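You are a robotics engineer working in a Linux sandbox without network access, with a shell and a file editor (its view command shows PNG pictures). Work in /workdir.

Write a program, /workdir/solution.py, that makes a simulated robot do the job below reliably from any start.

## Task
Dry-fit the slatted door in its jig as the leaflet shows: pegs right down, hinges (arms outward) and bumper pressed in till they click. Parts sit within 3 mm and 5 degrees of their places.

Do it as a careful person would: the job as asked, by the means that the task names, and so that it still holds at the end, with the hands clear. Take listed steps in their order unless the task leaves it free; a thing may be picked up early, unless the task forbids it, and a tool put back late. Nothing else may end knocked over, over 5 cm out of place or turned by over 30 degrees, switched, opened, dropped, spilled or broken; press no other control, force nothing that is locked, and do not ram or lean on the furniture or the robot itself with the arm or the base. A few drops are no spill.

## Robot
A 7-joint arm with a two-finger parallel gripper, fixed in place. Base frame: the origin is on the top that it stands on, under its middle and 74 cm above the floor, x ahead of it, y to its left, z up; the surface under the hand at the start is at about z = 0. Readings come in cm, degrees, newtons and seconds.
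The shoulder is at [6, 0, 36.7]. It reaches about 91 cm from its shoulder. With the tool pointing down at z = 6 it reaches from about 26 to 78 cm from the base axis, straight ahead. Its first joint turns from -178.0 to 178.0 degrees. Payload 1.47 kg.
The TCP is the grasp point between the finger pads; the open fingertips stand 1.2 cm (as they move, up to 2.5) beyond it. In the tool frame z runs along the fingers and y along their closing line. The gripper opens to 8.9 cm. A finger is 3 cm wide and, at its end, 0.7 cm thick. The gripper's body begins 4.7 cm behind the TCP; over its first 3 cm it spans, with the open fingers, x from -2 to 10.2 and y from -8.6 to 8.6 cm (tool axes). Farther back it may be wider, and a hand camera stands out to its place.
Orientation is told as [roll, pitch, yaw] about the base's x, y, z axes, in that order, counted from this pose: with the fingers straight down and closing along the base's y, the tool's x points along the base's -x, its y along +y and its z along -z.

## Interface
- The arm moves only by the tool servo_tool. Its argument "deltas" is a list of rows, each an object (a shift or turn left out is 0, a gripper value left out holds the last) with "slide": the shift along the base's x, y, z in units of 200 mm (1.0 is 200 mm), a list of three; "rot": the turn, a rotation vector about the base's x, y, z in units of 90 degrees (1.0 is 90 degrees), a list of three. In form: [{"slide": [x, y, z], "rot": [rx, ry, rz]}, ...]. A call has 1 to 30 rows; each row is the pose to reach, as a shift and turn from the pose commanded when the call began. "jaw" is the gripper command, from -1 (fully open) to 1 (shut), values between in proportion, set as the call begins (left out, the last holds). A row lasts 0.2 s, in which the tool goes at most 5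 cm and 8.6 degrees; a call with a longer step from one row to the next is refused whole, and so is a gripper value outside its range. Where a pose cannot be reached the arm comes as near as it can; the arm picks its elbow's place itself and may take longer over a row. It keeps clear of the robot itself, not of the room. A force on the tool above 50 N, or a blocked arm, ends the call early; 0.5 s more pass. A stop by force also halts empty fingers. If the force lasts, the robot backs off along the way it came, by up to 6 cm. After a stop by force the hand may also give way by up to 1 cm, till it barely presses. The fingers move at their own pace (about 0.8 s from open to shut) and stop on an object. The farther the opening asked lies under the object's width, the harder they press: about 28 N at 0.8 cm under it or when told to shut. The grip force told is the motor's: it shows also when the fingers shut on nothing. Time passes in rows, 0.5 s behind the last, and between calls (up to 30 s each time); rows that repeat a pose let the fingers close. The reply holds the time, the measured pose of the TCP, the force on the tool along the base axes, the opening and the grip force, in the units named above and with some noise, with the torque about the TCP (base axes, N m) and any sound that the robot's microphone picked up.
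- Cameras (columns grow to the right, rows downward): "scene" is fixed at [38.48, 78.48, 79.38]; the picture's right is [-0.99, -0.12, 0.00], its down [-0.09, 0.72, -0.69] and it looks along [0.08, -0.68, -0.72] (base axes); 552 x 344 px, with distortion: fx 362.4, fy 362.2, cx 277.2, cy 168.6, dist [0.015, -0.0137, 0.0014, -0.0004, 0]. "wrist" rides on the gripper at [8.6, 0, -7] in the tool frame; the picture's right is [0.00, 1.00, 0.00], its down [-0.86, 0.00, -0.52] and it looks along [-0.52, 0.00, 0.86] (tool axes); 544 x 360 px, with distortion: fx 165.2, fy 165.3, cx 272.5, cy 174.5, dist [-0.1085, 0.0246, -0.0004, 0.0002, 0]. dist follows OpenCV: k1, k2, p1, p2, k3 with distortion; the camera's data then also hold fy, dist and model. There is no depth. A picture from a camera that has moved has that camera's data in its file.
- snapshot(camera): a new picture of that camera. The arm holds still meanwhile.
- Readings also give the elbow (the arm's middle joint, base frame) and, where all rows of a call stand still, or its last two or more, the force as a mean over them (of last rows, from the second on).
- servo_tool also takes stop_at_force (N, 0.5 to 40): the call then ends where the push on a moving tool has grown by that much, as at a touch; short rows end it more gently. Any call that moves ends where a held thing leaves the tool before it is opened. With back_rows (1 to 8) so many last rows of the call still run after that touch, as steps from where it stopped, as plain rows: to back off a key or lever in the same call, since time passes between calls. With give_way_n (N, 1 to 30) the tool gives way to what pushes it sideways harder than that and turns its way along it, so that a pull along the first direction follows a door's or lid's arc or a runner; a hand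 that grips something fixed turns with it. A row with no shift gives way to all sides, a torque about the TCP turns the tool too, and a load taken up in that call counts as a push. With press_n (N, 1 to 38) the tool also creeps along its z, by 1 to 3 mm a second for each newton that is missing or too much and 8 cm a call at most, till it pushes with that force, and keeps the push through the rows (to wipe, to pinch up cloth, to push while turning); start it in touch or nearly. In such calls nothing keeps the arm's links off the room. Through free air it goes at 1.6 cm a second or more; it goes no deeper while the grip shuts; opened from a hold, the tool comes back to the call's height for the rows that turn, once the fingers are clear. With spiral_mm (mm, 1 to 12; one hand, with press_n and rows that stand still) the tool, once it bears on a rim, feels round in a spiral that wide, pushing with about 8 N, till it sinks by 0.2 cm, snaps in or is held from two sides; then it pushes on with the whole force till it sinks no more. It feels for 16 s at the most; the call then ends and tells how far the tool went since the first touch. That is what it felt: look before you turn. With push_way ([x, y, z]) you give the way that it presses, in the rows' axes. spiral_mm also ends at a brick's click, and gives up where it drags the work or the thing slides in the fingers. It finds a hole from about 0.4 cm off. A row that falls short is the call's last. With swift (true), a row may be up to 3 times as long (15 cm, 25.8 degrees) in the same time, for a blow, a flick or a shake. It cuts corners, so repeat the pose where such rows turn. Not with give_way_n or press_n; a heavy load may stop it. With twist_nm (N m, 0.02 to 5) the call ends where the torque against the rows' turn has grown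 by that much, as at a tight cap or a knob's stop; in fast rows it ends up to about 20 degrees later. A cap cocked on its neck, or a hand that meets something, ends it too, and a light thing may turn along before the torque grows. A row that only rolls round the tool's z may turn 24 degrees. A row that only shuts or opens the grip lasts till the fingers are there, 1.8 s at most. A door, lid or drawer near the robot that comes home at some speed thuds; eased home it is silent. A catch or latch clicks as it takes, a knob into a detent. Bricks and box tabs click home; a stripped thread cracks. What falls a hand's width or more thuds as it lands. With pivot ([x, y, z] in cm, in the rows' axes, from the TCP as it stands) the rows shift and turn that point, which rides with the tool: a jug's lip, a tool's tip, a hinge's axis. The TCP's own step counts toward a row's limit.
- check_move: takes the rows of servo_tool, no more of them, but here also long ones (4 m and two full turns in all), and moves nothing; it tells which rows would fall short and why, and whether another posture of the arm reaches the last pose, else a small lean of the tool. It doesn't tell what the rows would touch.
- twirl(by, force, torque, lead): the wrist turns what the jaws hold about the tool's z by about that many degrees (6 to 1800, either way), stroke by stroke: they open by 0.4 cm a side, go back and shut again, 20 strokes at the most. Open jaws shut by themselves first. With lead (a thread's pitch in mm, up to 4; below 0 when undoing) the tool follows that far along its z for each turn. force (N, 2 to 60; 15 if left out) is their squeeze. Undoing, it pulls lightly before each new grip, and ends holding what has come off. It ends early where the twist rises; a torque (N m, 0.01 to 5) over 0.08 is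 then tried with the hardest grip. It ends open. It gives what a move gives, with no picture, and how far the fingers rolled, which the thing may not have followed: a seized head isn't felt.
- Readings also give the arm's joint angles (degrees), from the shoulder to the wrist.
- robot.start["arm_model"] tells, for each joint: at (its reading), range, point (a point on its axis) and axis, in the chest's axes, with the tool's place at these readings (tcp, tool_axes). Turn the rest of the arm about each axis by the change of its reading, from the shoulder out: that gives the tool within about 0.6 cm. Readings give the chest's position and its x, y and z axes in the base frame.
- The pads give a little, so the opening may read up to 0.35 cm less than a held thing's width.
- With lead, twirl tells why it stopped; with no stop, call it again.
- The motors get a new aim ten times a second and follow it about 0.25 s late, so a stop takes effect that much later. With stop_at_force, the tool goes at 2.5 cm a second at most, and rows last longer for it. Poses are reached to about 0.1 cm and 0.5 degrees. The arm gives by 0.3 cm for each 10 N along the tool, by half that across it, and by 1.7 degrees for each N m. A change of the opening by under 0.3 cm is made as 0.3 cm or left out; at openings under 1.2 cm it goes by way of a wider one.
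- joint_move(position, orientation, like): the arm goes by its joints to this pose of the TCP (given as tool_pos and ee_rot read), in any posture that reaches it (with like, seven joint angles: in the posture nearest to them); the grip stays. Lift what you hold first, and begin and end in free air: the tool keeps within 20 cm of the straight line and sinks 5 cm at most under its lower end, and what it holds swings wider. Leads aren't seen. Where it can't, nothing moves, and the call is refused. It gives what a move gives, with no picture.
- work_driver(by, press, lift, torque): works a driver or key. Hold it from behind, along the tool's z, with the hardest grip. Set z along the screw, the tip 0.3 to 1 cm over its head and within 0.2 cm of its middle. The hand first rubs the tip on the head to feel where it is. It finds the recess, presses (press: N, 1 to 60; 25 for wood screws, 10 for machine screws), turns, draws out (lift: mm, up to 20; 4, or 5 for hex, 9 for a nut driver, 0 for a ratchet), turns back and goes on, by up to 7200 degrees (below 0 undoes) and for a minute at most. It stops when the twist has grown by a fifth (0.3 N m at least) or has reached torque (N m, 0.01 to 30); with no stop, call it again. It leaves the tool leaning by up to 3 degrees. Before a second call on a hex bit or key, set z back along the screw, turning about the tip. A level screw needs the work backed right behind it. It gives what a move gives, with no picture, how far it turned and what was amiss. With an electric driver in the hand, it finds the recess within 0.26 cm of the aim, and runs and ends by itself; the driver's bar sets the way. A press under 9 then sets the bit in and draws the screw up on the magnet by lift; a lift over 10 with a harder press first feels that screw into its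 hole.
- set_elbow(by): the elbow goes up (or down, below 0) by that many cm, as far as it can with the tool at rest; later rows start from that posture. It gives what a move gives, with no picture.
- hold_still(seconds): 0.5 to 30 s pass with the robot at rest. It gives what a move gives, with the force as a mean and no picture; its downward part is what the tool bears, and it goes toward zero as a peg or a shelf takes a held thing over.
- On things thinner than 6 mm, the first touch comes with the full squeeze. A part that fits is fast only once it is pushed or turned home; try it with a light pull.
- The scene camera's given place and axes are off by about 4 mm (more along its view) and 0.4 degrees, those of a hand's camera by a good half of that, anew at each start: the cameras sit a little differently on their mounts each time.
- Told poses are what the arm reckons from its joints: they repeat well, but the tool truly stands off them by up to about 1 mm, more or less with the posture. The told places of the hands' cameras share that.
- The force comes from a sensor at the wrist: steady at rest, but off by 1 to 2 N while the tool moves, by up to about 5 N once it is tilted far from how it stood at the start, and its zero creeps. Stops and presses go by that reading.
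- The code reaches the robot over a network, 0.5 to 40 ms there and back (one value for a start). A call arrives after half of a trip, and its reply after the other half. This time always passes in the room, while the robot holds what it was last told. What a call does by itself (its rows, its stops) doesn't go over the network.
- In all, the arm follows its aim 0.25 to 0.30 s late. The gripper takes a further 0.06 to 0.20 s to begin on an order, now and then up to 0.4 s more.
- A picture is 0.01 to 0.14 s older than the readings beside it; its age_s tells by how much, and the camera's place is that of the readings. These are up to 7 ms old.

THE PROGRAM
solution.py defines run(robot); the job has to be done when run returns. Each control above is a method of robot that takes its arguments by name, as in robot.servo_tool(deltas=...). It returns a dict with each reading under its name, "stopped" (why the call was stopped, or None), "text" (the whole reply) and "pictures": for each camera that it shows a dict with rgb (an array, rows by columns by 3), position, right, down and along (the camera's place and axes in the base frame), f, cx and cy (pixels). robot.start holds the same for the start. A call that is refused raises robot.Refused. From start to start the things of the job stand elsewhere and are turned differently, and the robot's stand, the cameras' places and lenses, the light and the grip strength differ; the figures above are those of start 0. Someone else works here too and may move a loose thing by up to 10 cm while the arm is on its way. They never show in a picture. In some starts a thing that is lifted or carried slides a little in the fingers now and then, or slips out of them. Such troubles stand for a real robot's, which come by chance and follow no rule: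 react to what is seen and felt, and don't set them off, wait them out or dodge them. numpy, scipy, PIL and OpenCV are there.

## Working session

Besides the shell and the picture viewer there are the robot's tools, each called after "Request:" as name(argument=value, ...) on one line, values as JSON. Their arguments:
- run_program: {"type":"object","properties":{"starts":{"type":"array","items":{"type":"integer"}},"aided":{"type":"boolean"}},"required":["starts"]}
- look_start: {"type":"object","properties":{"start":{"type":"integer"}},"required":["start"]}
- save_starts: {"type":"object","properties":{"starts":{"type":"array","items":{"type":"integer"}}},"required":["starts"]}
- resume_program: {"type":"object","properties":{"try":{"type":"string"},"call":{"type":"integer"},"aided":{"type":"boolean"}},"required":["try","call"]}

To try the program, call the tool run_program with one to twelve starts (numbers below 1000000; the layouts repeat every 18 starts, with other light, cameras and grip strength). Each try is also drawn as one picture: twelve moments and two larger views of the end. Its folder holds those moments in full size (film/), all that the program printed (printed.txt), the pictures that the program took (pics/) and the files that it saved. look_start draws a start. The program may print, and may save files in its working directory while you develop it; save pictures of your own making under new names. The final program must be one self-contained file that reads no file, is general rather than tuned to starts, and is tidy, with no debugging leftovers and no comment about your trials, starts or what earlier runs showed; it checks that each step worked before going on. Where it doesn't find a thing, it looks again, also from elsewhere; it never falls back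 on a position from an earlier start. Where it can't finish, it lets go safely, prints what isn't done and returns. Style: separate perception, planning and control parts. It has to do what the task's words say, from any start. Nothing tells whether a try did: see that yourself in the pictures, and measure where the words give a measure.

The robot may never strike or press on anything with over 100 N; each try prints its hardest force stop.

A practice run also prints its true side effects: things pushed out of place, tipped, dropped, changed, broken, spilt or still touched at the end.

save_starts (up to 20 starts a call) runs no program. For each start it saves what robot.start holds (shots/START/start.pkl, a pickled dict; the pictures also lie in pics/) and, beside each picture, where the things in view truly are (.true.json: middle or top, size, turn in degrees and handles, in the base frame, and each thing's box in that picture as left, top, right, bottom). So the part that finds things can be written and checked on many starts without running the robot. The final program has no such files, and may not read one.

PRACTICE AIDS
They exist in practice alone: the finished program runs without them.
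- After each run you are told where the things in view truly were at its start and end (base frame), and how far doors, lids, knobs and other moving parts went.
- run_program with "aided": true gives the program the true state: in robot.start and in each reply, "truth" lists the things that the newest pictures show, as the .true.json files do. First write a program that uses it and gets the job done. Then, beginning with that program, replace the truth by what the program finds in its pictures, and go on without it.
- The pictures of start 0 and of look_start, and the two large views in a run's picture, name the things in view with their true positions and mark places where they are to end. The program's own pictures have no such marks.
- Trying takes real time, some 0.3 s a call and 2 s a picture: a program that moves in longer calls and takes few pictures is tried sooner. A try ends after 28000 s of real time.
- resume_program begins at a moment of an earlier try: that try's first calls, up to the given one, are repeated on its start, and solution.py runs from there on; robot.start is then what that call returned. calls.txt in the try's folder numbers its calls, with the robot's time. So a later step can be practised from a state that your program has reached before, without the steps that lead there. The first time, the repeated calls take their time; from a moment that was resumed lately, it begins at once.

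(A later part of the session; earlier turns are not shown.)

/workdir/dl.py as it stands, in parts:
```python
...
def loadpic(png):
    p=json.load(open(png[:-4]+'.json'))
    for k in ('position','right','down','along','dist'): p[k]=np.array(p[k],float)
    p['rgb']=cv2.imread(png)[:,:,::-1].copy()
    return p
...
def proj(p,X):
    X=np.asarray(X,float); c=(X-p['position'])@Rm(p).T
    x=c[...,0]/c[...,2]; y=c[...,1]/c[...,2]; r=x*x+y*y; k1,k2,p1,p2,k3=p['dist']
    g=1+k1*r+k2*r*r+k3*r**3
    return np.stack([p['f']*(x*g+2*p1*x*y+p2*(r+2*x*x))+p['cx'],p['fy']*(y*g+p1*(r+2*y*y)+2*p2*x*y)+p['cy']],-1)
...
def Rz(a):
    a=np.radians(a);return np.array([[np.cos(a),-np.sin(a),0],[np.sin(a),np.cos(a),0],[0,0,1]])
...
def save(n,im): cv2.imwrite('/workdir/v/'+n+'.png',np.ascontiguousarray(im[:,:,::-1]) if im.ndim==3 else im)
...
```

```bash
cd /workdir; python3 fin.py; cp solution.py final_053.py; wc solution.py; grep -n -E "#dev|DROP|NOSKEW|STRESS|truth|open\(" solution.py | head; awk 'length>120' solution.py | wc -l; ls src; sed -n 1,60p solution.py
```

```text
undefined set() 2563 lines
  2562  15759 132294 solution.py
912:    def is_open(self):
0
00_base.py
10_shape.py
12_parts.py
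20_view.py
25_search.py
30_bench.py
40_kin.py
45_room.py
48_grasps.py
50_plan.py
60_arm.py
65_scout.py
70_job.py
"""Dry-fits the slatted door in its jig: stiles, rails, pegs, slats, hinges, bumper.

Lengths are in cm, angles in degrees, poses are 4 x 4 matrices in the robot's base frame.
The jig's frame has x from the hinge side to the bumper side and y along the stiles.
"""
import contextlib
import functools
import itertools
import re

import cv2
import numpy as np
from scipy.linalg import block_diag
from scipy.spatial import cKDTree
from scipy.spatial.transform import Rotation

# ======================================================================================
# Geometry
# ======================================================================================

X, Y, Z = np.eye(3)


def unit(v):
    v = np.asarray(v, float)
    return v / np.maximum(np.linalg.norm(v, axis=-1, keepdims=True), 1e-12)


def shift(x=0.0, y=0.0, z=0.0):
    pose = np.eye(4)
    pose[:3, 3] = x, y, z
    return pose


def turn(axis, degrees):
    return twist(np.r_[0, 0, 0, unit(axis) * np.radians(degrees)])


def twist(step):
    """The pose of a shift (first three values) and a rotation vector in radians."""
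    pose = shift(*step[:3])
    pose[:3, :3] = cv2.Rodrigues(np.array(step[3:], float))[0]
    return pose


def frame(x_axis, z_axis, origin=(0, 0, 0)):
    """The pose with this z axis whose x axis lies nearest to the given one."""
    z_axis = unit(z_axis)
    y_axis = unit(np.cross(z_axis, x_axis))
    pose = shift(*origin)
    pose[:3, :3] = np.c_[np.cross(y_axis, z_axis), y_axis, z_axis]
    return pose


def inverse(pose):
    result = np.eye(4)
    result[:3, :3] = pose[:3, :3].T
    result[:3, 3] = -pose[:3, :3].T @ pose[:3, 3]
    return result
```

```bash
cd /workdir; sed -n 25,70p runs/052_start2009/log.txt | cut -c1-220
```

```text
72 gripped 2.08 of 2.07 [0.56 0.09 0.88] off 0.04 0.12
82 in hand 0.79 [-0.02 0.00 -0.02 | -0.1 -0.2 -0.1] drift 0.01 0.02 jig 0.72
84   lowered True [-0.04 0.02 0.08 | 0.1 0.1 0.0] [-0.6 -1.8  1.2] [0.02, -0.03, -0.12]
89   home? hinge stile 0.82 True [-0.06 0.07 0.02 | 0.0 -0.0 -0.0] 0.10
95   top at 0.12 hinge stile 0
96 DONE 0 hinge stile 200.3
100 last look bumper stile 0.79 moved 0.23 0.2
102 gripped 5.00 of 5.00 [ 0.15 -0.3   0.15] off 0.06 0.15
103 NOSKEW
104 DROP 1 bumper stile [-13.75 -0.32 6.35 | 0.0 0.1 179.9]
106 SETBACK dropped on purpose
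116 inspect bumper stile 0.34(-18.3,-0.0,2.3 T18) 0.31(-18.5,1.0,1.5 T14) 0.30(-18.3,-0.2,3.0 T30)
128 stock bumper stile 0.20(-18.2,0.3,2.0 T0) 0.19(-18.4,-4.8,2.0 T1) 0.18(-18.1,4.4,2.0 T0) 0.15(-18.5,-8.0,2.1 T0) 0.15(-17.9,8.9,2.0 T1) 0.13(-18.7,-11.7,2.1 T1) 0.10(-20.6,-0.9,2.4 T7)
134 inspect bumper stile 0.27(-18.2,5.6,2.1 T8) 0.24(-18.2,3.7,2.3 T8) 0.24(-18.5,-6.3,1.8 T4)
140 inspect bumper stile 0.28(-18.1,4.3,2.3 T2) 0.24(-18.4,-4.4,2.1 T1) 0.17(-16.1,-0.0,2.4 T117)
146 inspect bumper stile 0.28(-18.3,-2.1,2.1 T2) 0.27(-18.0,5.6,2.3 T7) 0.23(-16.5,4.6,3.0 T82)
152 inspect bumper stile 0.36(-18.2,-0.1,2.1 T3) 0.28(-16.5,8.7,2.7 T108) 0.23(-18.0,7.9,2.1 T0)
161 stock bumper stile 0.16(-4.8,-13.7,3.4 T3) 0.10(9.4,-10.6,3.8 T2) 0.10(-1.3,-13.8,3.5 T1) 0.09(9.2,-2.9,2.7 T2) 0.09(9.4,4.1,2.7 T3) 0.08(9.5,-6.5,3.8 T2) 0.08(8.9,1.0,3.5 T3) 0.07(9.4,8.3,2.9 T2)
167 inspect bumper stile 0.16(-5.3,-13.5,3.0 T2) 0.12(-2.0,-13.2,3.1 T5) 0.09(2.7,-14.6,2.9 T3)
173 inspect bumper stile 0.14(2.0,-12.8,3.5 T11) 0.10(6.2,-13.1,4.0 T6) 0.08(9.3,-10.0,2.6 T12)
179 inspect bumper stile 0.17(-4.3,-13.6,3.4 T12) 0.14(4.6,-13.6,3.1 T10) 0.13(-0.3,-13.3,2.6 T2)
197 stock bumper stile 0.08(14.0,1.7,3.6 T2) 0.07(35.1,-11.4,3.4 T1) 0.07(14.0,-1.7,3.5 T1) 0.07(14.0,7.4,2.0 T1) 0.07(32.0,-12.5,3.6 T0) 0.05(27.2,-5.8,3.3 T5) 0.00(13.9,-6.7,3.4 T0) 0.00(16.8,0.3,3.3 T2) 0.00(21.9,-11.
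210 stock bumper stile 0.21(-18.2,0.4,2.5 T9) 0.19(-18.0,4.4,2.3 T6) 0.19(-18.0,6.8,1.9 T2) 0.17(-18.5,-7.5,2.1 T1) 0.15(-18.4,-3.7,2.1 T1) 0.15(-18.6,-10.8,2.1 T1) 0.13(-18.8,-13.9,2.2 T1) 0.12(-19.3,-19.2,2.2 T3) 0.10(
216 inspect bumper stile 0.28(-16.6,-0.2,2.0 T179) 0.25(-16.6,-0.2,2.1 T178) 0.21(-18.5,-4.7,2.3 T7)
222 inspect bumper stile 0.20(-15.9,-0.2,2.4 T112) 0.18(-16.6,-0.6,2.6 T125) 0.17(-18.6,-11.6,2.1 T3)
227 Traceback (most recent call last):
  File "solution.py", line 2733, in run
    try: _run(_Counted(robot))
         ~~~~^^^^^^^^^^^^^^^^^
  File "solution.py", line 2601, in run
    Job(robot).run()
    ~~~~~~~~~~~~~~^^
  File "solution.py", line 2590, in run
    self.assemble()
    ~~~~~~~~~~~~~^^
  File "solution.py", line 2583, in assemble
    self.fill(seat)
    ~~~~~~~~~^^^^^^
  File "solution.py", line 2552, in fill
    self.advance(seat)
    ~~~~~~~~~~~~^^^^^^
  File "solution.py", line 2520, in advance
    self.scout.search(seat.kind)
    ~~~~~~~~~~~~~~~~~^^^^^^^^^^^
  File "solution.py", line 2144, in search
    if self.inspect(kind, part.middle, 3 + 0.3 * kind.shape.radius):
```

Request:
run_program(starts=[234,235,236,237,238,239,240,241,242,243])

```text
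start 234: the program ran to its end; ended at 898 s after 550 calls; force stops 0; side effects: none; picture: runs/053_start234/film.png
truly, at the start (base frame, cm): door jig middle [48.8, 7.8, 1.4], turned 135.0 degrees; hinge stile middle [68.9, -11.6, 2.1], turned 135.0 degrees; bumper stile middle [63.2, -6.0, 2.1], turned 135.0 degrees; half-lap rail middle [73.0, -18.5, 2.1], turned -135.0 degrees; half-lap rail middle [78.3, -23.8, 2.1], turned -135.0 degrees; walnut slat middle [29.6, 16.8, 1.8], turned -135.0 degrees; walnut slat middle [26.0, 20.4, 1.8], turned -135.0 degrees; walnut slat middle [22.5, 23.9, 1.8], turned -135.0 degrees; walnut slat middle [19.0, 27.4, 1.8], turned -135.0 degrees; walnut slat middle [15.4, 31.0, 1.8], turned -135.0 degrees; corner peg middle [37.8, 25.1, 3.0], turned 135.0 degrees; corner peg middle [35.0, 27.9, 3.0], turned 135.0 degrees; corner peg middle [32.2, 30.8, 3.0], turned 135.0 degrees; corner peg middle [29.4, 33.6, 3.0], turned 135.0 degrees; press-in hinge middle [40.9, 32.0, 4.5], turned 135.0 degrees; press-in hinge middle [34.5, 38.3, 4.5], turned 135.0 degrees
truly, at the end (base frame, cm): door jig middle [48.8, 7.8, 1.4], turned 135.0 degrees; hinge stile middle [55.5, 1.0, 3.0], turned 135.0 degrees; bumper stile middle [42.1, 14.5, 3.0], turned 135.0 degrees; half-lap rail middle [39.1, -1.9, 3.0], turned 135.0 degrees; half-lap rail middle [58.5, 17.5, 3.0], turned 135.0 degrees; walnut slat middle [54.7, 13.6, 3.3], turned -45.0 degrees; walnut slat middle [51.8, 10.7, 3.3], turned -45.0 degrees; walnut slat middle [48.8, 7.8, 3.3], turned -45.0 degrees; walnut slat middle [45.9, 4.8, 3.3], turned -45.0 degrees; walnut slat middle [42.9, 1.8, 3.3], turned -45.0 degrees; corner peg middle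 [32.4, 4.8, 3.9], turned 135.0 degrees; corner peg middle [65.3, 10.7, 3.9], turned 135.0 degrees; corner peg middle [51.8, 24.2, 3.9], turned 135.0 degrees; press-in hinge middle [50.3, -4.9, 5.9], turned 135.0 degrees; press-in hinge middle [61.4, 6.2, 5.9], turned 136.0 degrees; push-in bumper middle [41.6, 14.9, 4.0], turned 135.0 degrees
Done: the door is dry-fitted.

start 235: the program ran to its end; ended at 949 s after 552 calls; force stops 0; side effects: none; picture: runs/053_start235/film.png
truly, at the start (base frame, cm): door jig middle [52.3, 4.2, 1.4], turned 135.0 degrees; hinge stile middle [72.4, -16.1, 2.1], turned 135.0 degrees; bumper stile middle [66.7, -10.4, 2.1], turned 135.0 degrees; half-lap rail middle [76.4, -23.0, 2.1], turned -135.0 degrees; half-lap rail middle [83.9, -29.0, 2.1], turned 39.0 degrees; walnut slat middle [34.3, 14.0, 1.8], turned -132.0 degrees; walnut slat middle [30.5, 17.3, 1.8], turned -132.0 degrees; walnut slat middle [26.8, 20.6, 1.8], turned -132.0 degrees; walnut slat middle [23.0, 23.9, 1.8], turned -132.0 degrees; walnut slat middle [19.3, 27.2, 1.8], turned -132.0 degrees; corner peg middle [33.0, 30.7, 3.0], turned 138.0 degrees; press-in hinge middle [44.6, 29.7, 4.5], turned 138.0 degrees; press-in hinge middle [37.9, 35.7, 4.5], turned 138.0 degrees; push-in bumper middle [32.5, 40.6, 2.6], turned 138.0 degrees; slat parts board middle [31.6, 26.0, 1.3], turned 138.0 degrees
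truly, at the end (base frame, cm): door jig middle [52.3, 4.2, 1.4], turned 135.0 degrees; hinge stile middle [59.1, -2.5, 3.0], turned 135.0 degrees; bumper stile middle [45.6, 11.0, 3.0], turned 135.0 degrees; half-lap rail middle [42.6, -5.5, 3.0], turned 135.0 degrees; half-lap rail middle [62.1, 14.0, 3.0], turned -45.0 degrees; walnut slat middle [58.2, 10.2, 3.3], turned -45.0 degrees; walnut slat middle [55.3, 7.3, 3.3], turned -45.0 degrees; walnut slat middle [52.4, 4.2, 3.3], turned -45.0 degrees; walnut slat middle [49.4, 1.3, 3.3], turned -45.0 degrees; walnut slat middle [46.4, -1.6, 3.3], turned -45.0 degrees; corner peg middle [49.3, -12.2, 3.9], turned 144.0 degrees; corner peg middle [35.9, 1.2, 3.9], turned 140.0 degrees; corner peg middle [55.4, 20.7, 3.9], turned 139.0 degrees; press-in hinge middle [53.9, -8.4, 5.9], turned 135.0 degrees; press-in hinge middle [64.9, 2.7, 5.9], turned 135.0 degrees; push-in bumper middle [45.2, 11.4, 4.0], turned 139.0 degrees
Done: the door is dry-fitted.

start 236: the program ran to its end; ended at 1165 s after 665 calls; force stops 0; side effects: none; picture: runs/053_start236/film.png
truly, at the start (base frame, cm): door jig middle [52.3, 11.3, 1.4], turned 135.0 degrees; hinge stile middle [72.4, -8.1, 2.1], turned 135.0 degrees; bumper stile middle [66.8, -2.4, 2.1], turned 135.0 degrees; half-lap rail middle [76.5, -15.0, 2.1], turned -135.0 degrees; half-lap rail middle [85.4, -21.5, 2.0], turned 66.0 degrees; walnut slat middle [33.1, 20.4, 1.8], turned -135.0 degrees; walnut slat middle [29.6, 23.9, 1.8], turned -135.0 degrees; walnut slat middle [26.0, 27.4, 1.8], turned -135.0 degrees; walnut slat middle [22.5, 31.0, 1.8], turned -135.0 degrees; walnut slat middle [19.0, 34.5, 1.8], turned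 -135.0 degrees; corner peg middle [41.4, 28.6, 3.0], turned 135.0 degrees; corner peg middle [38.5, 31.5, 3.0], turned 135.0 degrees; corner peg middle [35.7, 34.3, 3.0], turned 135.0 degrees; corner peg middle [32.9, 37.1, 3.0], turned 135.0 degrees; press-in hinge middle [53.1, 37.3, 1.9], turned 19.0 degrees; press-in hinge middle [38.1, 41.9, 4.5], turned 135.0 degrees
truly, at the end (base frame, cm): door jig middle [52.3, 11.3, 1.4], turned 135.0 degrees; hinge stile middle [59.0, 4.6, 3.0], turned 135.0 degrees; bumper stile middle [45.6, 18.1, 3.0], turned 135.0 degrees; half-lap rail middle [42.6, 1.6, 3.0], turned 135.0 degrees; half-lap rail middle [62.1, 21.0, 3.0], turned 135.0 degrees; walnut slat middle [58.2, 17.3, 3.3], turned 135.0 degrees; walnut slat middle [55.3, 14.3, 3.3], turned 135.0 degrees; walnut slat middle [52.4, 11.3, 3.3], turned -45.0 degrees; walnut slat middle [49.4, 8.4, 3.3], turned 135.0 degrees; walnut slat middle [46.5, 5.4, 3.3], turned -45.0 degrees; corner peg middle [49.3, -5.1, 3.9], turned 135.0 degrees; corner peg middle [35.9, 8.3, 3.9], turned 135.0 degrees; corner peg middle [68.8, 14.3, 3.9], turned 135.0 degrees; corner peg middle [55.3, 27.8, 3.9], turned 141.0 degrees; press-in hinge middle [64.9, 9.7, 5.9], turned 135.0 degrees; press-in hinge middle [53.9, -1.3, 5.9], turned 135.0 degrees
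Done: the door is dry-fitted.

start 237: the program ran to its end; ended at 1191 s after 684 calls; force stops 0; side effects: none; picture: runs/053_start237/film.png
truly, at the start (base frame, cm): door jig middle [48.8, 14.8, 1.4], turned 135.0 degrees; hinge stile middle [68.5, -6.2, 2.1], turned 134.0 degrees; bumper stile middle [62.9, -0.4, 2.1], turned 134.0 degrees; half-lap rail middle [72.4, -13.2, 2.1], turned -136.0 degrees; half-lap rail middle [79.8, -22.2, 1.8], turned -123.0 degrees; walnut slat middle [29.6, 23.9, 1.8], turned -135.0 degrees; walnut slat middle [26.0, 27.4, 1.8], turned -135.0 degrees; walnut slat middle [22.5, 31.0, 1.8], turned -135.0 degrees; walnut slat middle [19.0, 34.5, 1.8], turned -135.0 degrees; walnut slat middle [15.4, 38.0, 1.8], turned -135.0 degrees; corner peg middle [37.8, 32.2, 3.0], turned 135.0 degrees; corner peg middle [35.0, 35.0, 3.0], turned 135.0 degrees; corner peg middle [32.2, 37.8, 3.0], turned 135.0 degrees; corner peg middle [29.4, 40.7, 3.0], turned 135.0 degrees; press-in hinge middle [48.2, 41.7, 2.1], turned 47.0 degrees; press-in hinge middle [34.5, 45.4, 4.5], turned 135.0 degrees
truly, at the end (base frame, cm): door jig middle [48.8, 14.8, 1.4], turned 135.0 degrees; hinge stile middle [55.5, 8.1, 3.0], turned 135.0 degrees; bumper stile middle [42.1, 21.6, 3.0], turned 135.0 degrees; half-lap rail middle [39.0, 5.1, 3.0], turned 135.0 degrees; half-lap rail middle [58.5, 24.6, 3.0], turned 135.0 degrees; walnut slat middle [54.7, 20.7, 3.3], turned -45.0 degrees; walnut slat middle [51.8, 17.8, 3.3], turned -45.0 degrees; walnut slat middle [48.7, 14.9, 3.3], turned -45.0 degrees; walnut slat middle [45.8, 11.9, 3.3], turned -45.0 degrees; walnut slat middle [42.9, 8.9, 3.3], turned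 -45.0 degrees; corner peg middle [32.3, 11.9, 3.9], turned 135.0 degrees; corner peg middle [65.2, 17.8, 3.9], turned 132.0 degrees; corner peg middle [51.8, 31.3, 3.9], turned 135.0 degrees; press-in hinge middle [61.3, 13.3, 5.9], turned 135.0 degrees; press-in hinge middle [50.3, 2.2, 5.9], turned 136.0 degrees; push-in bumper middle [41.6, 22.0, 4.0], turned 135.0 degrees
Done: the door is dry-fitted.

start 238: the program ran to its end; ended at 1294 s after 680 calls; force stops 0; side effects: none; picture: runs/053_start238/film.png
truly, at the start (base frame, cm): door jig middle [52.3, 11.3, 1.4], turned 135.0 degrees; hinge stile middle [72.4, -8.1, 2.1], turned 135.0 degrees; bumper stile middle [66.8, -2.4, 2.1], turned 135.0 degrees; half-lap rail middle [76.5, -15.0, 2.1], turned -135.0 degrees; half-lap rail middle [81.8, -20.3, 2.1], turned -135.0 degrees; walnut slat middle [34.8, 20.2, 1.8], turned -147.0 degrees; walnut slat middle [29.6, 23.9, 1.8], turned -135.0 degrees; walnut slat middle [26.0, 27.4, 1.8], turned -135.0 degrees; walnut slat middle [22.5, 31.0, 1.8], turned -135.0 degrees; walnut slat middle [19.0, 34.5, 1.8], turned -135.0 degrees; corner peg middle [41.4, 28.6, 3.0], turned 135.0 degrees; corner peg middle [38.5, 31.5, 3.0], turned 135.0 degrees; corner peg middle [35.7, 34.3, 3.0], turned 135.0 degrees; corner peg middle [32.9, 37.1, 3.0], turned 135.0 degrees; press-in hinge middle [51.6, 37.9, 2.1], turned 18.0 degrees; press-in hinge middle [38.1, 41.9, 4.5], turned 135.0 degrees
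truly, at the end (base frame, cm): door jig middle [52.3, 11.3, 1.4], turned 135.0 degrees; hinge stile middle [59.0, 4.6, 3.0], turned 135.0 degrees; bumper stile middle [45.6, 18.0, 3.0], turned 135.0 degrees; half-lap rail middle [42.6, 1.6, 3.0], turned 135.0 degrees; half-lap rail middle [62.0, 21.1, 3.0], turned 135.0 degrees; walnut slat middle [58.1, 17.2, 3.3], turned 135.0 degrees; walnut slat middle [55.3, 14.3, 3.3], turned -45.0 degrees; walnut slat middle [52.3, 11.3, 3.3], turned -45.0 degrees; walnut slat middle [49.4, 8.3, 3.3], turned -45.0 degrees; walnut slat middle [46.4, 5.4, 3.3], turned -45.0 degrees; corner peg middle [49.3, -5.1, 3.9], turned 135.0 degrees; corner peg middle [35.9, 8.3, 3.9], turned 131.0 degrees; corner peg middle [68.7, 14.3, 3.9], turned 138.0 degrees; corner peg middle [55.3, 27.8, 3.9], turned 135.0 degrees; press-in hinge middle [64.9, 9.7, 5.9], turned 135.0 degrees; press-in hinge middle [53.8, -1.3, 5.9], turned 136.0 degrees
Done: the door is dry-fitted.

start 239: the program ran to its end; ended at 1299 s after 689 calls; force stops 0; side effects: none; picture: runs/053_start239/film.png
truly, at the start (base frame, cm): door jig middle [30.0, -24.0, 1.4], turned 90.0 degrees; hinge stile middle [27.9, -52.4, 2.1], turned 89.0 degrees; bumper stile middle [28.0, -44.4, 2.1], turned 89.0 degrees; half-lap rail middle [25.7, -60.2, 2.1], turned 179.0 degrees; half-lap rail middle [26.7, -68.1, 2.1], turned -10.0 degrees; walnut slat middle [22.8, -4.0, 1.8], turned 180.0 degrees; walnut slat middle [22.8, 1.0, 1.8], turned 180.0 degrees; walnut slat middle [22.8, 6.0, 1.8], turned 180.0 degrees; walnut slat middle [22.8, 11.0, 1.8], turned 180.0 degrees; walnut slat middle [22.8, 16.0, 1.8], turned 180.0 degrees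; corner peg middle [34.5, -4.0, 3.0], turned 90.0 degrees; corner peg middle [34.5, 0.0, 3.0], turned 90.0 degrees; corner peg middle [34.5, 4.0, 3.0], turned 90.0 degrees; corner peg middle [34.5, 8.0, 3.0], turned 90.0 degrees; press-in hinge middle [48.4, -4.9, 2.2], turned 0.0 degrees; press-in hinge middle [41.5, 7.7, 4.5], turned 90.0 degrees
truly, at the end (base frame, cm): door jig middle [30.0, -24.0, 1.4], turned 90.0 degrees; hinge stile middle [30.0, -33.5, 3.0], turned 90.0 degrees; bumper stile middle [30.0, -14.5, 3.0], turned 90.0 degrees; half-lap rail middle [16.3, -24.1, 3.0], turned 90.0 degrees; half-lap rail middle [43.8, -24.0, 3.0], turned -90.0 degrees; walnut slat middle [38.3, -24.0, 3.3], turned -90.0 degrees; walnut slat middle [34.2, -24.1, 3.3], turned -90.0 degrees; walnut slat middle [30.1, -24.0, 3.3], turned -90.0 degrees; walnut slat middle [25.8, -24.1, 3.3], turned -90.0 degrees; walnut slat middle [21.7, -24.0, 3.3], turned -90.0 degrees; corner peg middle [16.3, -33.5, 3.9], turned 90.0 degrees; corner peg middle [16.3, -14.5, 3.9], turned 86.0 degrees; corner peg middle [43.8, -33.5, 3.9], turned 88.0 degrees; corner peg middle [43.8, -14.5, 3.9], turned 90.0 degrees; press-in hinge middle [37.8, -34.0, 5.9], turned 91.0 degrees; press-in hinge middle [22.2, -34.0, 5.9], turned 90.0 degrees
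Done: the door is dry-fitted.

start 240: the program ran to its end; ended at 857 s after 547 calls; force stops 0; side effects: none; picture: runs/053_start240/film.png
truly, at the start (base frame, cm): door jig middle [55.9, 7.8, 1.4], turned 135.0 degrees; hinge stile middle [75.9, -11.6, 2.1], turned 135.0 degrees; bumper stile middle [70.3, -6.0, 2.1], turned 135.0 degrees; half-lap rail middle [80.0, -18.5, 2.1], turned -135.0 degrees; half-lap rail middle [85.3, -23.8, 2.1], turned -135.0 degrees; walnut slat middle [36.6, 16.8, 1.8], turned -135.0 degrees; walnut slat middle [33.1, 20.4, 1.8], turned -135.0 degrees; walnut slat middle [29.6, 23.9, 1.8], turned -135.0 degrees; walnut slat middle [26.0, 27.4, 1.8], turned -135.0 degrees; walnut slat middle [22.5, 31.0, 1.8], turned -135.0 degrees; corner peg middle [44.9, 25.1, 3.0], turned 135.0 degrees; corner peg middle [42.1, 27.9, 3.0], turned 135.0 degrees; corner peg middle [39.3, 30.8, 3.0], turned 135.0 degrees; corner peg middle [36.4, 33.6, 3.0], turned 135.0 degrees; press-in hinge middle [47.9, 32.0, 4.5], turned 135.0 degrees; press-in hinge middle [41.6, 38.3, 4.5], turned 135.0 degrees
truly, at the end (base frame, cm): door jig middle [55.9, 7.8, 1.4], turned 135.0 degrees; hinge stile middle [62.6, 1.1, 3.0], turned 135.0 degrees; bumper stile middle [49.1, 14.5, 3.0], turned 135.0 degrees; half-lap rail middle [46.1, -1.9, 3.0], turned 135.0 degrees; half-lap rail middle [65.6, 17.5, 3.0], turned 135.0 degrees; walnut slat middle [61.8, 13.7, 3.3], turned -45.0 degrees; walnut slat middle [58.8, 10.8, 3.3], turned -45.0 degrees; walnut slat middle [55.9, 7.8, 3.3], turned 135.0 degrees; walnut slat middle [52.9, 4.8, 3.3], turned -45.0 degrees; walnut slat middle [49.9, 1.9, 3.3], turned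 -45.0 degrees; corner peg middle [39.4, 4.8, 3.9], turned 135.0 degrees; corner peg middle [72.3, 10.8, 3.9], turned 135.0 degrees; corner peg middle [58.9, 24.2, 3.9], turned 135.0 degrees; press-in hinge middle [57.4, -4.8, 5.9], turned 135.0 degrees; press-in hinge middle [68.5, 6.2, 5.9], turned 136.0 degrees; push-in bumper middle [48.7, 14.9, 4.0], turned 135.0 degrees
Done: the door is dry-fitted.

start 241: the program ran to its end; ended at 1137 s after 650 calls; force stops 0; side effects: none; picture: runs/053_start241/film.png
truly, at the start (base frame, cm): door jig middle [48.8, 7.8, 1.4], turned 135.0 degrees; hinge stile middle [68.2, -13.8, 2.1], turned 132.0 degrees; bumper stile middle [62.9, -7.9, 2.1], turned 132.0 degrees; half-lap rail middle [72.0, -21.0, 2.1], turned -138.0 degrees; half-lap rail middle [77.0, -26.5, 2.1], turned -138.0 degrees; walnut slat middle [29.6, 16.8, 1.8], turned -135.0 degrees; walnut slat middle [26.0, 20.4, 1.8], turned -135.0 degrees; walnut slat middle [22.5, 23.9, 1.8], turned -135.0 degrees; walnut slat middle [19.0, 27.4, 1.8], turned -135.0 degrees; walnut slat middle [15.4, 31.0, 1.8], turned -135.0 degrees; corner peg middle [37.8, 25.1, 3.0], turned 135.0 degrees; corner peg middle [35.0, 27.9, 3.0], turned 135.0 degrees; corner peg middle [32.2, 30.8, 3.0], turned 135.0 degrees; corner peg middle [29.4, 33.6, 3.0], turned 135.0 degrees; press-in hinge middle [40.9, 32.0, 4.5], turned 135.0 degrees; press-in hinge middle [34.5, 38.3, 4.5], turned 135.0 degrees
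truly, at the end (base frame, cm): door jig middle [48.8, 7.8, 1.4], turned 135.0 degrees; hinge stile middle [55.5, 1.0, 3.0], turned 135.0 degrees; bumper stile middle [42.1, 14.5, 3.0], turned 135.0 degrees; half-lap rail middle [39.0, -2.0, 3.0], turned 135.0 degrees; half-lap rail middle [58.6, 17.5, 3.0], turned 135.0 degrees; walnut slat middle [54.8, 13.6, 3.3], turned -45.0 degrees; walnut slat middle [51.8, 10.7, 3.3], turned -45.0 degrees; walnut slat middle [48.8, 7.8, 3.3], turned 135.0 degrees; walnut slat middle [45.9, 4.8, 3.3], turned -45.0 degrees; walnut slat middle [42.9, 1.9, 3.3], turned -45.0 degrees; corner peg middle [32.3, 4.8, 3.9], turned 135.0 degrees; corner peg middle [65.2, 10.7, 3.9], turned 135.0 degrees; corner peg middle [51.8, 24.2, 3.9], turned 133.0 degrees; press-in hinge middle [50.4, -4.8, 5.9], turned 135.0 degrees; press-in hinge middle [61.4, 6.2, 5.9], turned 135.0 degrees; push-in bumper middle [41.6, 14.9, 4.0], turned -151.0 degrees
Done: the door is dry-fitted.

start 242: the program ran to its end; ended at 939 s after 559 calls; force stops 0; side effects: none; picture: runs/053_start242/film.png
truly, at the start (base frame, cm): door jig middle [52.3, 4.2, 1.4], turned 135.0 degrees; hinge stile middle [71.7, -16.5, 2.1], turned 136.0 degrees; bumper stile middle [65.9, -11.0, 2.1], turned 136.0 degrees; half-lap rail middle [78.7, -19.8, 2.1], turned -132.0 degrees; half-lap rail middle [81.2, -28.7, 2.1], turned -134.0 degrees; walnut slat middle [33.1, 13.3, 1.8], turned -135.0 degrees; walnut slat middle [29.6, 16.8, 1.8], turned -135.0 degrees; walnut slat middle [26.0, 20.4, 1.8], turned -135.0 degrees; walnut slat middle [22.5, 23.9, 1.8], turned -135.0 degrees; walnut slat middle [19.0, 27.4, 1.8], turned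 -135.0 degrees; corner peg middle [41.4, 21.6, 3.0], turned 135.0 degrees; corner peg middle [38.5, 24.4, 3.0], turned 135.0 degrees; corner peg middle [35.7, 27.2, 3.0], turned 135.0 degrees; corner peg middle [32.9, 30.0, 3.0], turned 135.0 degrees; press-in hinge middle [44.4, 28.4, 4.5], turned 135.0 degrees; press-in hinge middle [38.1, 34.8, 4.5], turned 135.0 degrees
truly, at the end (base frame, cm): door jig middle [52.3, 4.2, 1.4], turned 135.0 degrees; hinge stile middle [59.0, -2.5, 3.0], turned 135.0 degrees; bumper stile middle [45.6, 10.9, 3.0], turned 135.0 degrees; half-lap rail middle [42.6, -5.5, 3.0], turned 135.0 degrees; half-lap rail middle [62.1, 13.9, 3.0], turned 135.0 degrees; walnut slat middle [58.2, 10.1, 3.3], turned -45.0 degrees; walnut slat middle [55.3, 7.1, 3.3], turned -45.0 degrees; walnut slat middle [52.3, 4.2, 3.3], turned -45.0 degrees; walnut slat middle [49.4, 1.2, 3.3], turned -45.0 degrees; walnut slat middle [46.4, -1.7, 3.3], turned -45.0 degrees; corner peg middle [49.3, -12.2, 3.9], turned 135.0 degrees; corner peg middle [35.9, 1.2, 3.9], turned 135.0 degrees; corner peg middle [68.8, 7.2, 3.9], turned 135.0 degrees; corner peg middle [55.3, 20.7, 3.9], turned 137.0 degrees; press-in hinge middle [53.9, -8.4, 5.9], turned 135.0 degrees; press-in hinge middle [64.9, 2.6, 5.9], turned 135.0 degrees
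Done: the door is dry-fitted.

start 243: the program ran to its end; ended at 1153 s after 678 calls; force stops 0; side effects: none; picture: runs/053_start243/film.png
truly, at the start (base frame, cm): door jig middle [55.9, 7.8, 1.4], turned 135.0 degrees; hinge stile middle [75.9, -11.6, 2.1], turned 135.0 degrees; bumper stile middle [70.3, -6.0, 2.1], turned 135.0 degrees; half-lap rail middle [80.0, -18.5, 2.1], turned -135.0 degrees; half-lap rail middle [85.3, -23.8, 2.1], turned -135.0 degrees; walnut slat middle [36.6, 16.8, 1.8], turned -135.0 degrees; walnut slat middle [33.1, 20.4, 1.8], turned -135.0 degrees; walnut slat middle [29.6, 23.9, 1.8], turned -135.0 degrees; walnut slat middle [26.0, 27.4, 1.8], turned -135.0 degrees; walnut slat middle [22.5, 31.0, 1.8], turned -135.0 degrees; corner peg middle [44.9, 25.1, 3.0], turned 135.0 degrees; corner peg middle [42.1, 27.9, 3.0], turned 135.0 degrees; corner peg middle [39.3, 30.8, 3.0], turned 135.0 degrees; corner peg middle [36.4, 33.6, 3.0], turned 135.0 degrees; press-in hinge middle [54.0, 34.7, 2.0], turned 57.0 degrees; press-in hinge middle [44.8, 44.0, 1.6], turned -52.0 degrees
truly, at the end (base frame, cm): door jig middle [55.9, 7.8, 1.4], turned 135.0 degrees; hinge stile middle [62.6, 1.0, 3.0], turned 135.0 degrees; bumper stile middle [49.1, 14.5, 3.0], turned 135.0 degrees; half-lap rail middle [46.2, -2.0, 3.0], turned 135.0 degrees; half-lap rail middle [65.6, 17.5, 3.0], turned 135.0 degrees; walnut slat middle [50.0, 1.8, 3.3], turned -45.0 degrees; walnut slat middle [61.7, 13.7, 3.3], turned -45.0 degrees; walnut slat middle [58.9, 10.7, 3.3], turned -45.0 degrees; walnut slat middle [55.8, 7.7, 3.3], turned -45.0 degrees; walnut slat middle [52.9, 4.8, 3.3], turned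 -45.0 degrees; corner peg middle [72.3, 10.7, 3.9], turned 135.0 degrees; corner peg middle [58.9, 24.2, 3.9], turned 136.0 degrees; press-in hinge middle [57.4, -4.9, 5.9], turned 135.0 degrees; press-in hinge middle [68.4, 6.2, 5.9], turned 135.0 degrees; push-in bumper middle [48.7, 14.9, 4.0], turned 135.0 degrees; frame parts board middle [78.5, -14.2, 0.6], turned 135.0 degrees
Done: the door is dry-fitted.
```

```bash
cd /workdir; cmp solution.py final_053.py && echo same; ls runs/053_start234 runs/053_start234/film; for s in 234 235 236 237 238 239 240 241 242 243; do echo "== $s"; cat runs/053_start$s/printed.txt | cut -c1-200; done
```

```text
same
runs/053_start234:
calls.txt
film
film.png
pics
printed.txt
solution.py

runs/053_start234/film:
00_0s.png
01_22s.png
02_56s.png
03_110s.png
04_162s.png
05_209s.png
06_290s.png
07_363s.png
08_503s.png
09_622s.png
10_815s.png
11_898s.png
== 234
Done: the door is dry-fitted.
== 235
Done: the door is dry-fitted.
== 236
Done: the door is dry-fitted.
== 237
Done: the door is dry-fitted.
== 238
Done: the door is dry-fitted.
== 239
Done: the door is dry-fitted.
== 240
Done: the door is dry-fitted.
== 241
Done: the door is dry-fitted.
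== 242
Done: the door is dry-fitted.
== 243
Done: the door is dry-fitted.
```

View /workdir/runs/053_start243/film.png

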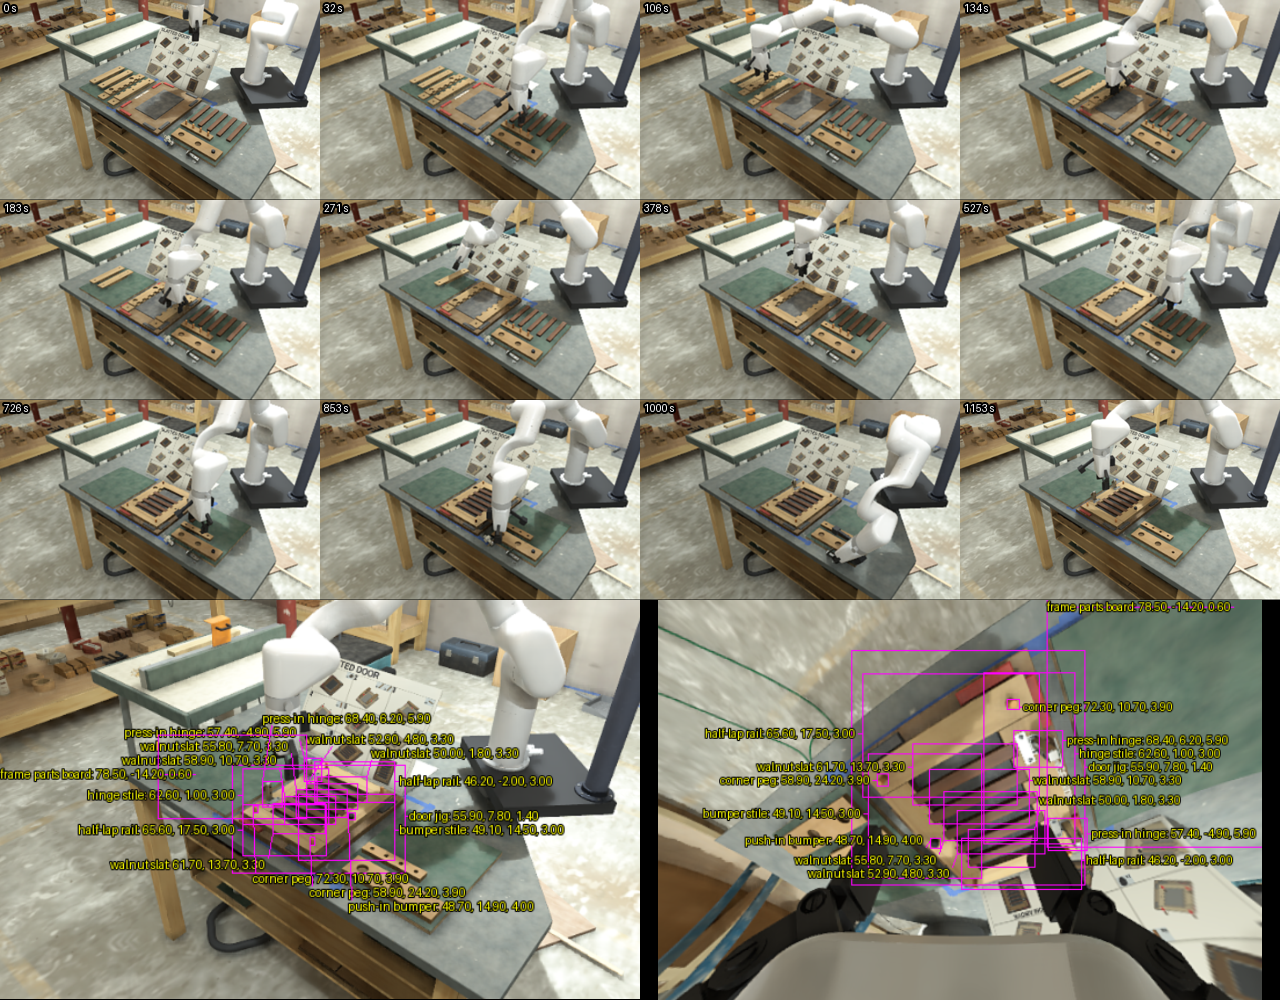

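```bash
cd /workdir; ls runs/053_start243/pics | tail -16; tail -30 runs/053_start243/calls.txt | cut -c1-160; sed -n '/^class Job/,$p' solution.py | tail -120
```

```text
673_wrist.json
673_wrist.png
691_wrist.json
691_wrist.png
699_wrist.json
699_wrist.png
718_wrist.json
718_wrist.png
721_wrist.json
721_wrist.png
724_wrist.json
724_wrist.png
727_wrist.json
727_wrist.png
730_wrist.json
730_wrist.png
649 1116.7 s servo_tool
650 1118.1 s servo_tool
651 1118.9 s servo_tool
652 1120.1 s servo_tool
653 1120.9 s servo_tool
654 1123.5 s servo_tool
655 1124.3 s servo_tool
656 1125.1 s servo_tool
657 1125.8 s servo_tool
658 1126.7 s servo_tool
659 1127.4 s servo_tool
660 1128.6 s servo_tool
661 1129.4 s servo_tool
662 1131.0 s servo_tool
663 1132.5 s servo_tool
664 1133.5 s hold_still
665 1133.5 s snapshot
666 1136.2 s servo_tool
667 1137.2 s hold_still
668 1137.3 s snapshot
669 1139.9 s servo_tool
670 1141.0 s hold_still
671 1141.0 s snapshot
672 1145.5 s servo_tool
673 1146.5 s hold_still
674 1146.5 s snapshot
675 1149.9 s servo_tool
676 1151.0 s hold_still
677 1151.0 s snapshot
678 1153.0 s servo_tool
            self.make_handy(part)
        else:
            views = self.scout.look(part.middle, 14)
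            self.bench.perch(part, height, views + self.scout.look(part.middle, 14, views))

    def fit(self, move, seat):
        """Takes a part to its seat. If it does not go in, it is put back, and the seat is looked at."""
        hand, kind = self.hand, seat.kind
        hand.pick(move)
        seat.clicked = False
        if hand.plug(move.target) if kind is PEGS else hand.place(move.target, kind.entry):
            move.part.pose = move.target
            return self.finish(move.part, seat)
        hand.put_back()
        self.scout.review()
        if self.bench.missing(kind):
            self.scout.inspect(kind, move.target[:3, 3], 3)
        raise Astray(move.part)

    def make_handy(self, part):
        """Brings a part that cannot be taken to its seat as it lies into a better position."""
        hand, planner, move = self.hand, self.planner, None
        if part.kind.is_small:
            spots = planner.free_spots(part)
            move = planner.stand_up(part, spots) or planner.lay_out(part, spots)
        elif part.is_on_table or part.is_perched or part.is_on_edge:
            if part.kind not in STILES:
                self.scout.find_board(FRAME_BOARD, self.scout.tour(FRAME_SIDE))
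            move = (planner.tip_over if part.is_on_edge else planner.fetch)(part, planner.free_spots(part))
        if move:
            hand.pick(move)
            hand.place(move.target)
        elif part.kind.is_small:
            hand.rake_out(part)
        else:
            hand.drag(part)
        self.scout.find_again(part)

    def advance(self, seat):
        """Does the next thing that filling the seat takes. A bar that lies loose on the jig is dealt with first."""
        bench = self.bench
        if bench.jig_in_doubt:
            self.scout.review()
        if not bench.loose(seat.kind):
            self.scout.search(seat.kind)
        goal = seat.pose(bench.jig)[:3, 3]
        parts = sorted(bench.loose(seat.kind), key=lambda part: np.linalg.norm(part.place - goal))
        if seat.holds(parts[0], bench.jig):
            return self.finish(parts[0], seat)
        in_the_way = not seat.kind.is_small and bench.jig.distance(parts[0].middle[None])[0] < 3
        for part in parts[:1] if in_the_way else parts:
            if part.is_vague:
                return self.scout.find_again(part)
            move = self.planner.into_seat(part, seat)
            if move:
                return self.fit(move, seat)
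        self.make_handy(parts[0])

    def recover(self, setback, thoroughly):
        """Frees the hand, and looks for the part that went astray, or for everything."""
        part = getattr(setback, "part", None) or self.hand.part
        self.hand.put_back()
        with contextlib.suppress(Setback):
            if thoroughly:
                self.scout.survey_again()
            elif part in self.bench.parts and not self.scout.find_again(part):
                self.scout.search(part.kind)

    def fill(self, seat):
        """Works at the seat till it is filled, within a limit to the steps and to the setbacks."""
        steps = setbacks = 0
        while not seat.part:
            steps += 1
            if steps > 26 or setbacks > 12:
                raise Setback(f"a {seat.kind.name} could not be fitted")
            try:
                self.advance(seat)
            except Setback as setback:
                setbacks += 1
                self.recover(setback, setbacks % 4 == 0)

    def door_is_whole(self):
        """Looks the door over. A part that no longer shows in its seat counts as loose again."""
        bench, views = self.bench, self.scout.review()
        for seat in bench.seats:
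            part, closer = seat.part, []
            if bench.rate(part, views) < 0.7 * seat.kind.trust:
                for _ in range(2):
                    closer += self.scout.look(part.middle, 13, closer)
                if bench.rate(part, closer) < 0.7 * seat.kind.trust:
                    seat.clear()
                    self.scout.find_again(part)
        return all(seat.part for seat in bench.seats)

    def assemble(self):
        for attempt in range(3):
            with contextlib.suppress(Setback if attempt < 2 else ()):
                self.scout.survey()
                break
        for _ in range(3):
            for seat in self.bench.seats:
                self.fill(seat)
            if self.door_is_whole():
                return
        raise Setback("a part does not stay in its seat")

    def run(self):
        try:
            self.assemble()
            print("Done: the door is dry-fitted.")
        except Setback as trouble:
            undone = ", ".join(seat.kind.name for seat in self.bench.seats if not seat.part)
            print(f"Stopped, since {trouble}. Not done: {undone or 'the last check'}.")
        with contextlib.suppress(Setback):
            self.hand.put_back()
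            self.arm.line(raised(self.arm.aim, max(0, 20 - self.arm.aim[2, 3])))


def run(robot):
    Job(robot).run()
```

```bash
cd /workdir; cat rb.py; cat dl.py | head -30; for s in 234 235 236 237 238 239 240 241 242 243; do echo "== $s $(grep -c -i -E 'thud' runs/053_start$s/calls.txt) $(grep -c -i -E 'click' runs/053_start$s/calls.txt) $(grep -c -i -E 'left the tool|leaves the tool|slip' runs/053_start$s/calls.txt)"; done; head -5 runs/053_start243/calls.txt | cut -c1-200
```

```text
"""rebuild a bench from a final-build run's survey pictures"""
from st import *
def rebuild(run):
    run=glob.glob('/workdir/runs/%s*'%run)[0]; pm=picmap(run); calls=list(pm)
    b=Bench(); m=Mount()
    sc=mkview(pm[calls[0]],Mount())
    b.jig=find_fixture(JIG,[sc],np.eye(4),(-20,85,-75,75),np.arange(0,360,4),0.8); b.origin=b.jig.pose
    views=[mkview(pm[c],m) for c in calls[1:4]]; S=[]
    for v in views:
        j=find_fixture(JIG,[v],b.jig.pose,(-6,6,-6,6),np.arange(-4,5)); fit(j,[v],spread(1,.5,.6,2),(5,3,2)); S.append((v,b.jig,measure_edges(v,j,[],2)))
    calibrate(m,[b.jig],S,(60,30,10,5,3,1,1))
    pad=apply(b.jig.pose,patch(-6,6,-10,10,2.6))
    m.grey=np.median(np.concatenate([tint(colours_at(v,pad[v.sees(pad)])) for v in views]),axis=0)
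    toured={SLAT_SIDE:[mkview(pm[c],m) for c in calls[4:10]],FRAME_SIDE:[mkview(pm[c],m) for c in calls[10:14]]}
    s=Scout(None,b,None)
    for shape,side in ((SLAT_BOARD,SLAT_SIDE),(FRAME_BOARD,FRAME_SIDE)): s.find_board(shape,toured[side])
    for reach in (4,2):
        S=[(v,body,measure_edges(v,body,b.bodies,reach)) for v in sum(toured.values(),views) for body in b.landmarks]
        calibrate(m,b.landmarks,S,(2,1,.7))
    b.origin=b.jig.pose
    import builtins; globals()['report']=lambda s:None
    dv_globals=Scout._find_parts.__globals__; dv_globals['report']=lambda s:None; dv_globals['brief']=brief
    s._find_parts(toured)
    return b,m,pm
def dump(b,m,f,call=0):
    pickle.dump(dict(name='x',call=call,views=[],mount=m.pose,grey=m.grey,jig=b.jig.pose,boards=[(x.shape is SLAT_BOARD,x.pose) for x in b.boards],
      parts=[(p.kind.name,p.pose,p.seat and b.seats.index(p.seat),p.is_level) for p in b.parts],focus=[]),open(f,'wb'))
if __name__=='__main__':
    b,m,pm=rebuild('049_start230')
    for p in b.parts: print(p.kind.name,rel(b,p),'%.2f'%p.score)
    print([rel(b,x) for x in b.boards])
    V=[mkview(pm[c],m) for c in (85,88)]
    h=b.loose(HINGE_STILES)[0]; h.pose=b.seats[0].pose(b.jig); b.parts.remove(b.loose(BUMPER_STILES)[0])
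    for v in V: register(v,b.landmarks,b.bodies)
    b.refit(h,V); print(rel(b,h),h.score); b.seats[0].book(h,b.jig)
    dump(b,m,'runs/049_start230/s0083.pkl',83)
import json,pickle,numpy as np,cv2,glob,os
def loadpic(png):
    p=json.load(open(png[:-4]+'.json'))
    for k in ('position','right','down','along','dist'): p[k]=np.array(p[k],float)
    p['rgb']=cv2.imread(png)[:,:,::-1].copy()
    return p
def Rm(p): return np.array([p['right'],p['down'],p['along']])
def K(p): return np.array([[p['f'],0,p['cx']],[0,p['fy'],p['cy']],[0,0,1]])
def proj(p,X):
    X=np.asarray(X,float); c=(X-p['position'])@Rm(p).T
    x=c[...,0]/c[...,2]; y=c[...,1]/c[...,2]; r=x*x+y*y; k1,k2,p1,p2,k3=p['dist']
    g=1+k1*r+k2*r*r+k3*r**3
    return np.stack([p['f']*(x*g+2*p1*x*y+p2*(r+2*x*x))+p['cx'],p['fy']*(y*g+p1*(r+2*y*y)+2*p2*x*y)+p['cy']],-1)
def ray(p,uv):
    n=cv2.undistortPointsIter(np.array(uv,float).reshape(-1,1,2),K(p),p['dist'],None,None,(3,100,1e-9)).reshape(-1,2)
    return np.c_[n,np.ones(len(n))]@Rm(p)
def onz(p,uv,z):
    d=ray(p,uv); return p['position']+d*((z-p['position'][2])/d[:,2])[:,None]
def tri(ps,uvs):
    A=np.zeros((3,3));b=np.zeros(3)
    for p,uv in zip(ps,uvs):
        d=ray(p,uv)[0];d/=np.linalg.norm(d);M=np.eye(3)-np.outer(d,d);A+=M;b+=M@p['position']
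    return np.linalg.solve(A,b)
def Rz(a):
    a=np.radians(a);return np.array([[np.cos(a),-np.sin(a),0],[np.sin(a),np.cos(a),0],[0,0,1]])
def ortho(p,c,yaw,xr,yr,z,s):
    xs=np.arange(xr[0],xr[1],1/s);ys=np.arange(yr[1],yr[0],-1/s)
    G=np.stack(list(np.meshgrid(xs,ys))+[np.zeros((len(ys),len(xs)))],-1)@Rz(yaw).T+[c[0],c[1],z]
    uv=proj(p,G).astype(np.float32)
    return cv2.remap(p['rgb'],uv[...,0],uv[...,1],cv2.INTER_CUBIC)
== 234 0 0 0
== 235 0 0 0
== 236 0 0 0
== 237 0 0 0
== 238 0 0 0
== 239 0 0 0
== 240 0 0 0
== 241 0 0 0
== 242 0 0 0
== 243 0 0 0
1 0.8 s servo_tool
2 1.9 s hold_still
3 1.9 s snapshot
4 6.5 s joint_move
5 8.5 s servo_tool
```

```bash
cd /workdir; cat > chk53.py <<'E'
from dl import *
J={234:(48.8,7.8,135),235:(52.3,4.2,135),236:(52.3,11.3,135),237:(48.8,14.8,135),238:(52.3,11.3,135),239:(30,-24,90),240:(55.9,7.8,135),241:(48.8,7.8,135),242:(52.3,4.2,135),243:(55.9,7.8,135)}
L=[(-9.5,13.75,4.6),(9.5,13.75,4.6),(-9.5,-13.75,4.6),(9.5,-13.75,4.6),(10.1,0,4.4),(-10,7.8,5.5),(-10,-7.8,5.5)]
rows=[]
for s,(x,y,a) in J.items():
    fs=sorted(glob.glob('runs/053_start%d/pics/*_wrist.png'%s))[-5:]
    P=[loadpic(f) for f in fs]; row=[]
    for l in L:
        W=Rz(a)@np.array(l)+[x,y,0]; best=None
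        for p in P:
            d=W-p['position']
            if d@p['along']<=0.5*np.linalg.norm(d): continue
            u,v=proj(p,W)
            if not(25<u<519 and 25<v<235): continue
            if best is None or np.linalg.norm(d)<best[0]: best=(np.linalg.norm(d),p,u,v)
        if best is None: row.append(np.zeros((120,170,3),np.uint8)); continue
        d,p,u,v=best; k=170/(2*4.2*p['f']/d)
        M=np.array([[k,0,85-k*u],[0,k,60-k*v]])
        im=cv2.warpAffine(p['rgb'],M,(170,120),flags=cv2.INTER_CUBIC); row.append(im)
    r=np.hstack(row).copy(); cv2.putText(r,str(s),(2,14),0,.5,(255,255,0),1); rows.append(r)
save('a',np.vstack(rows))
E
python3 chk53.py
```

```text
(no output)
```

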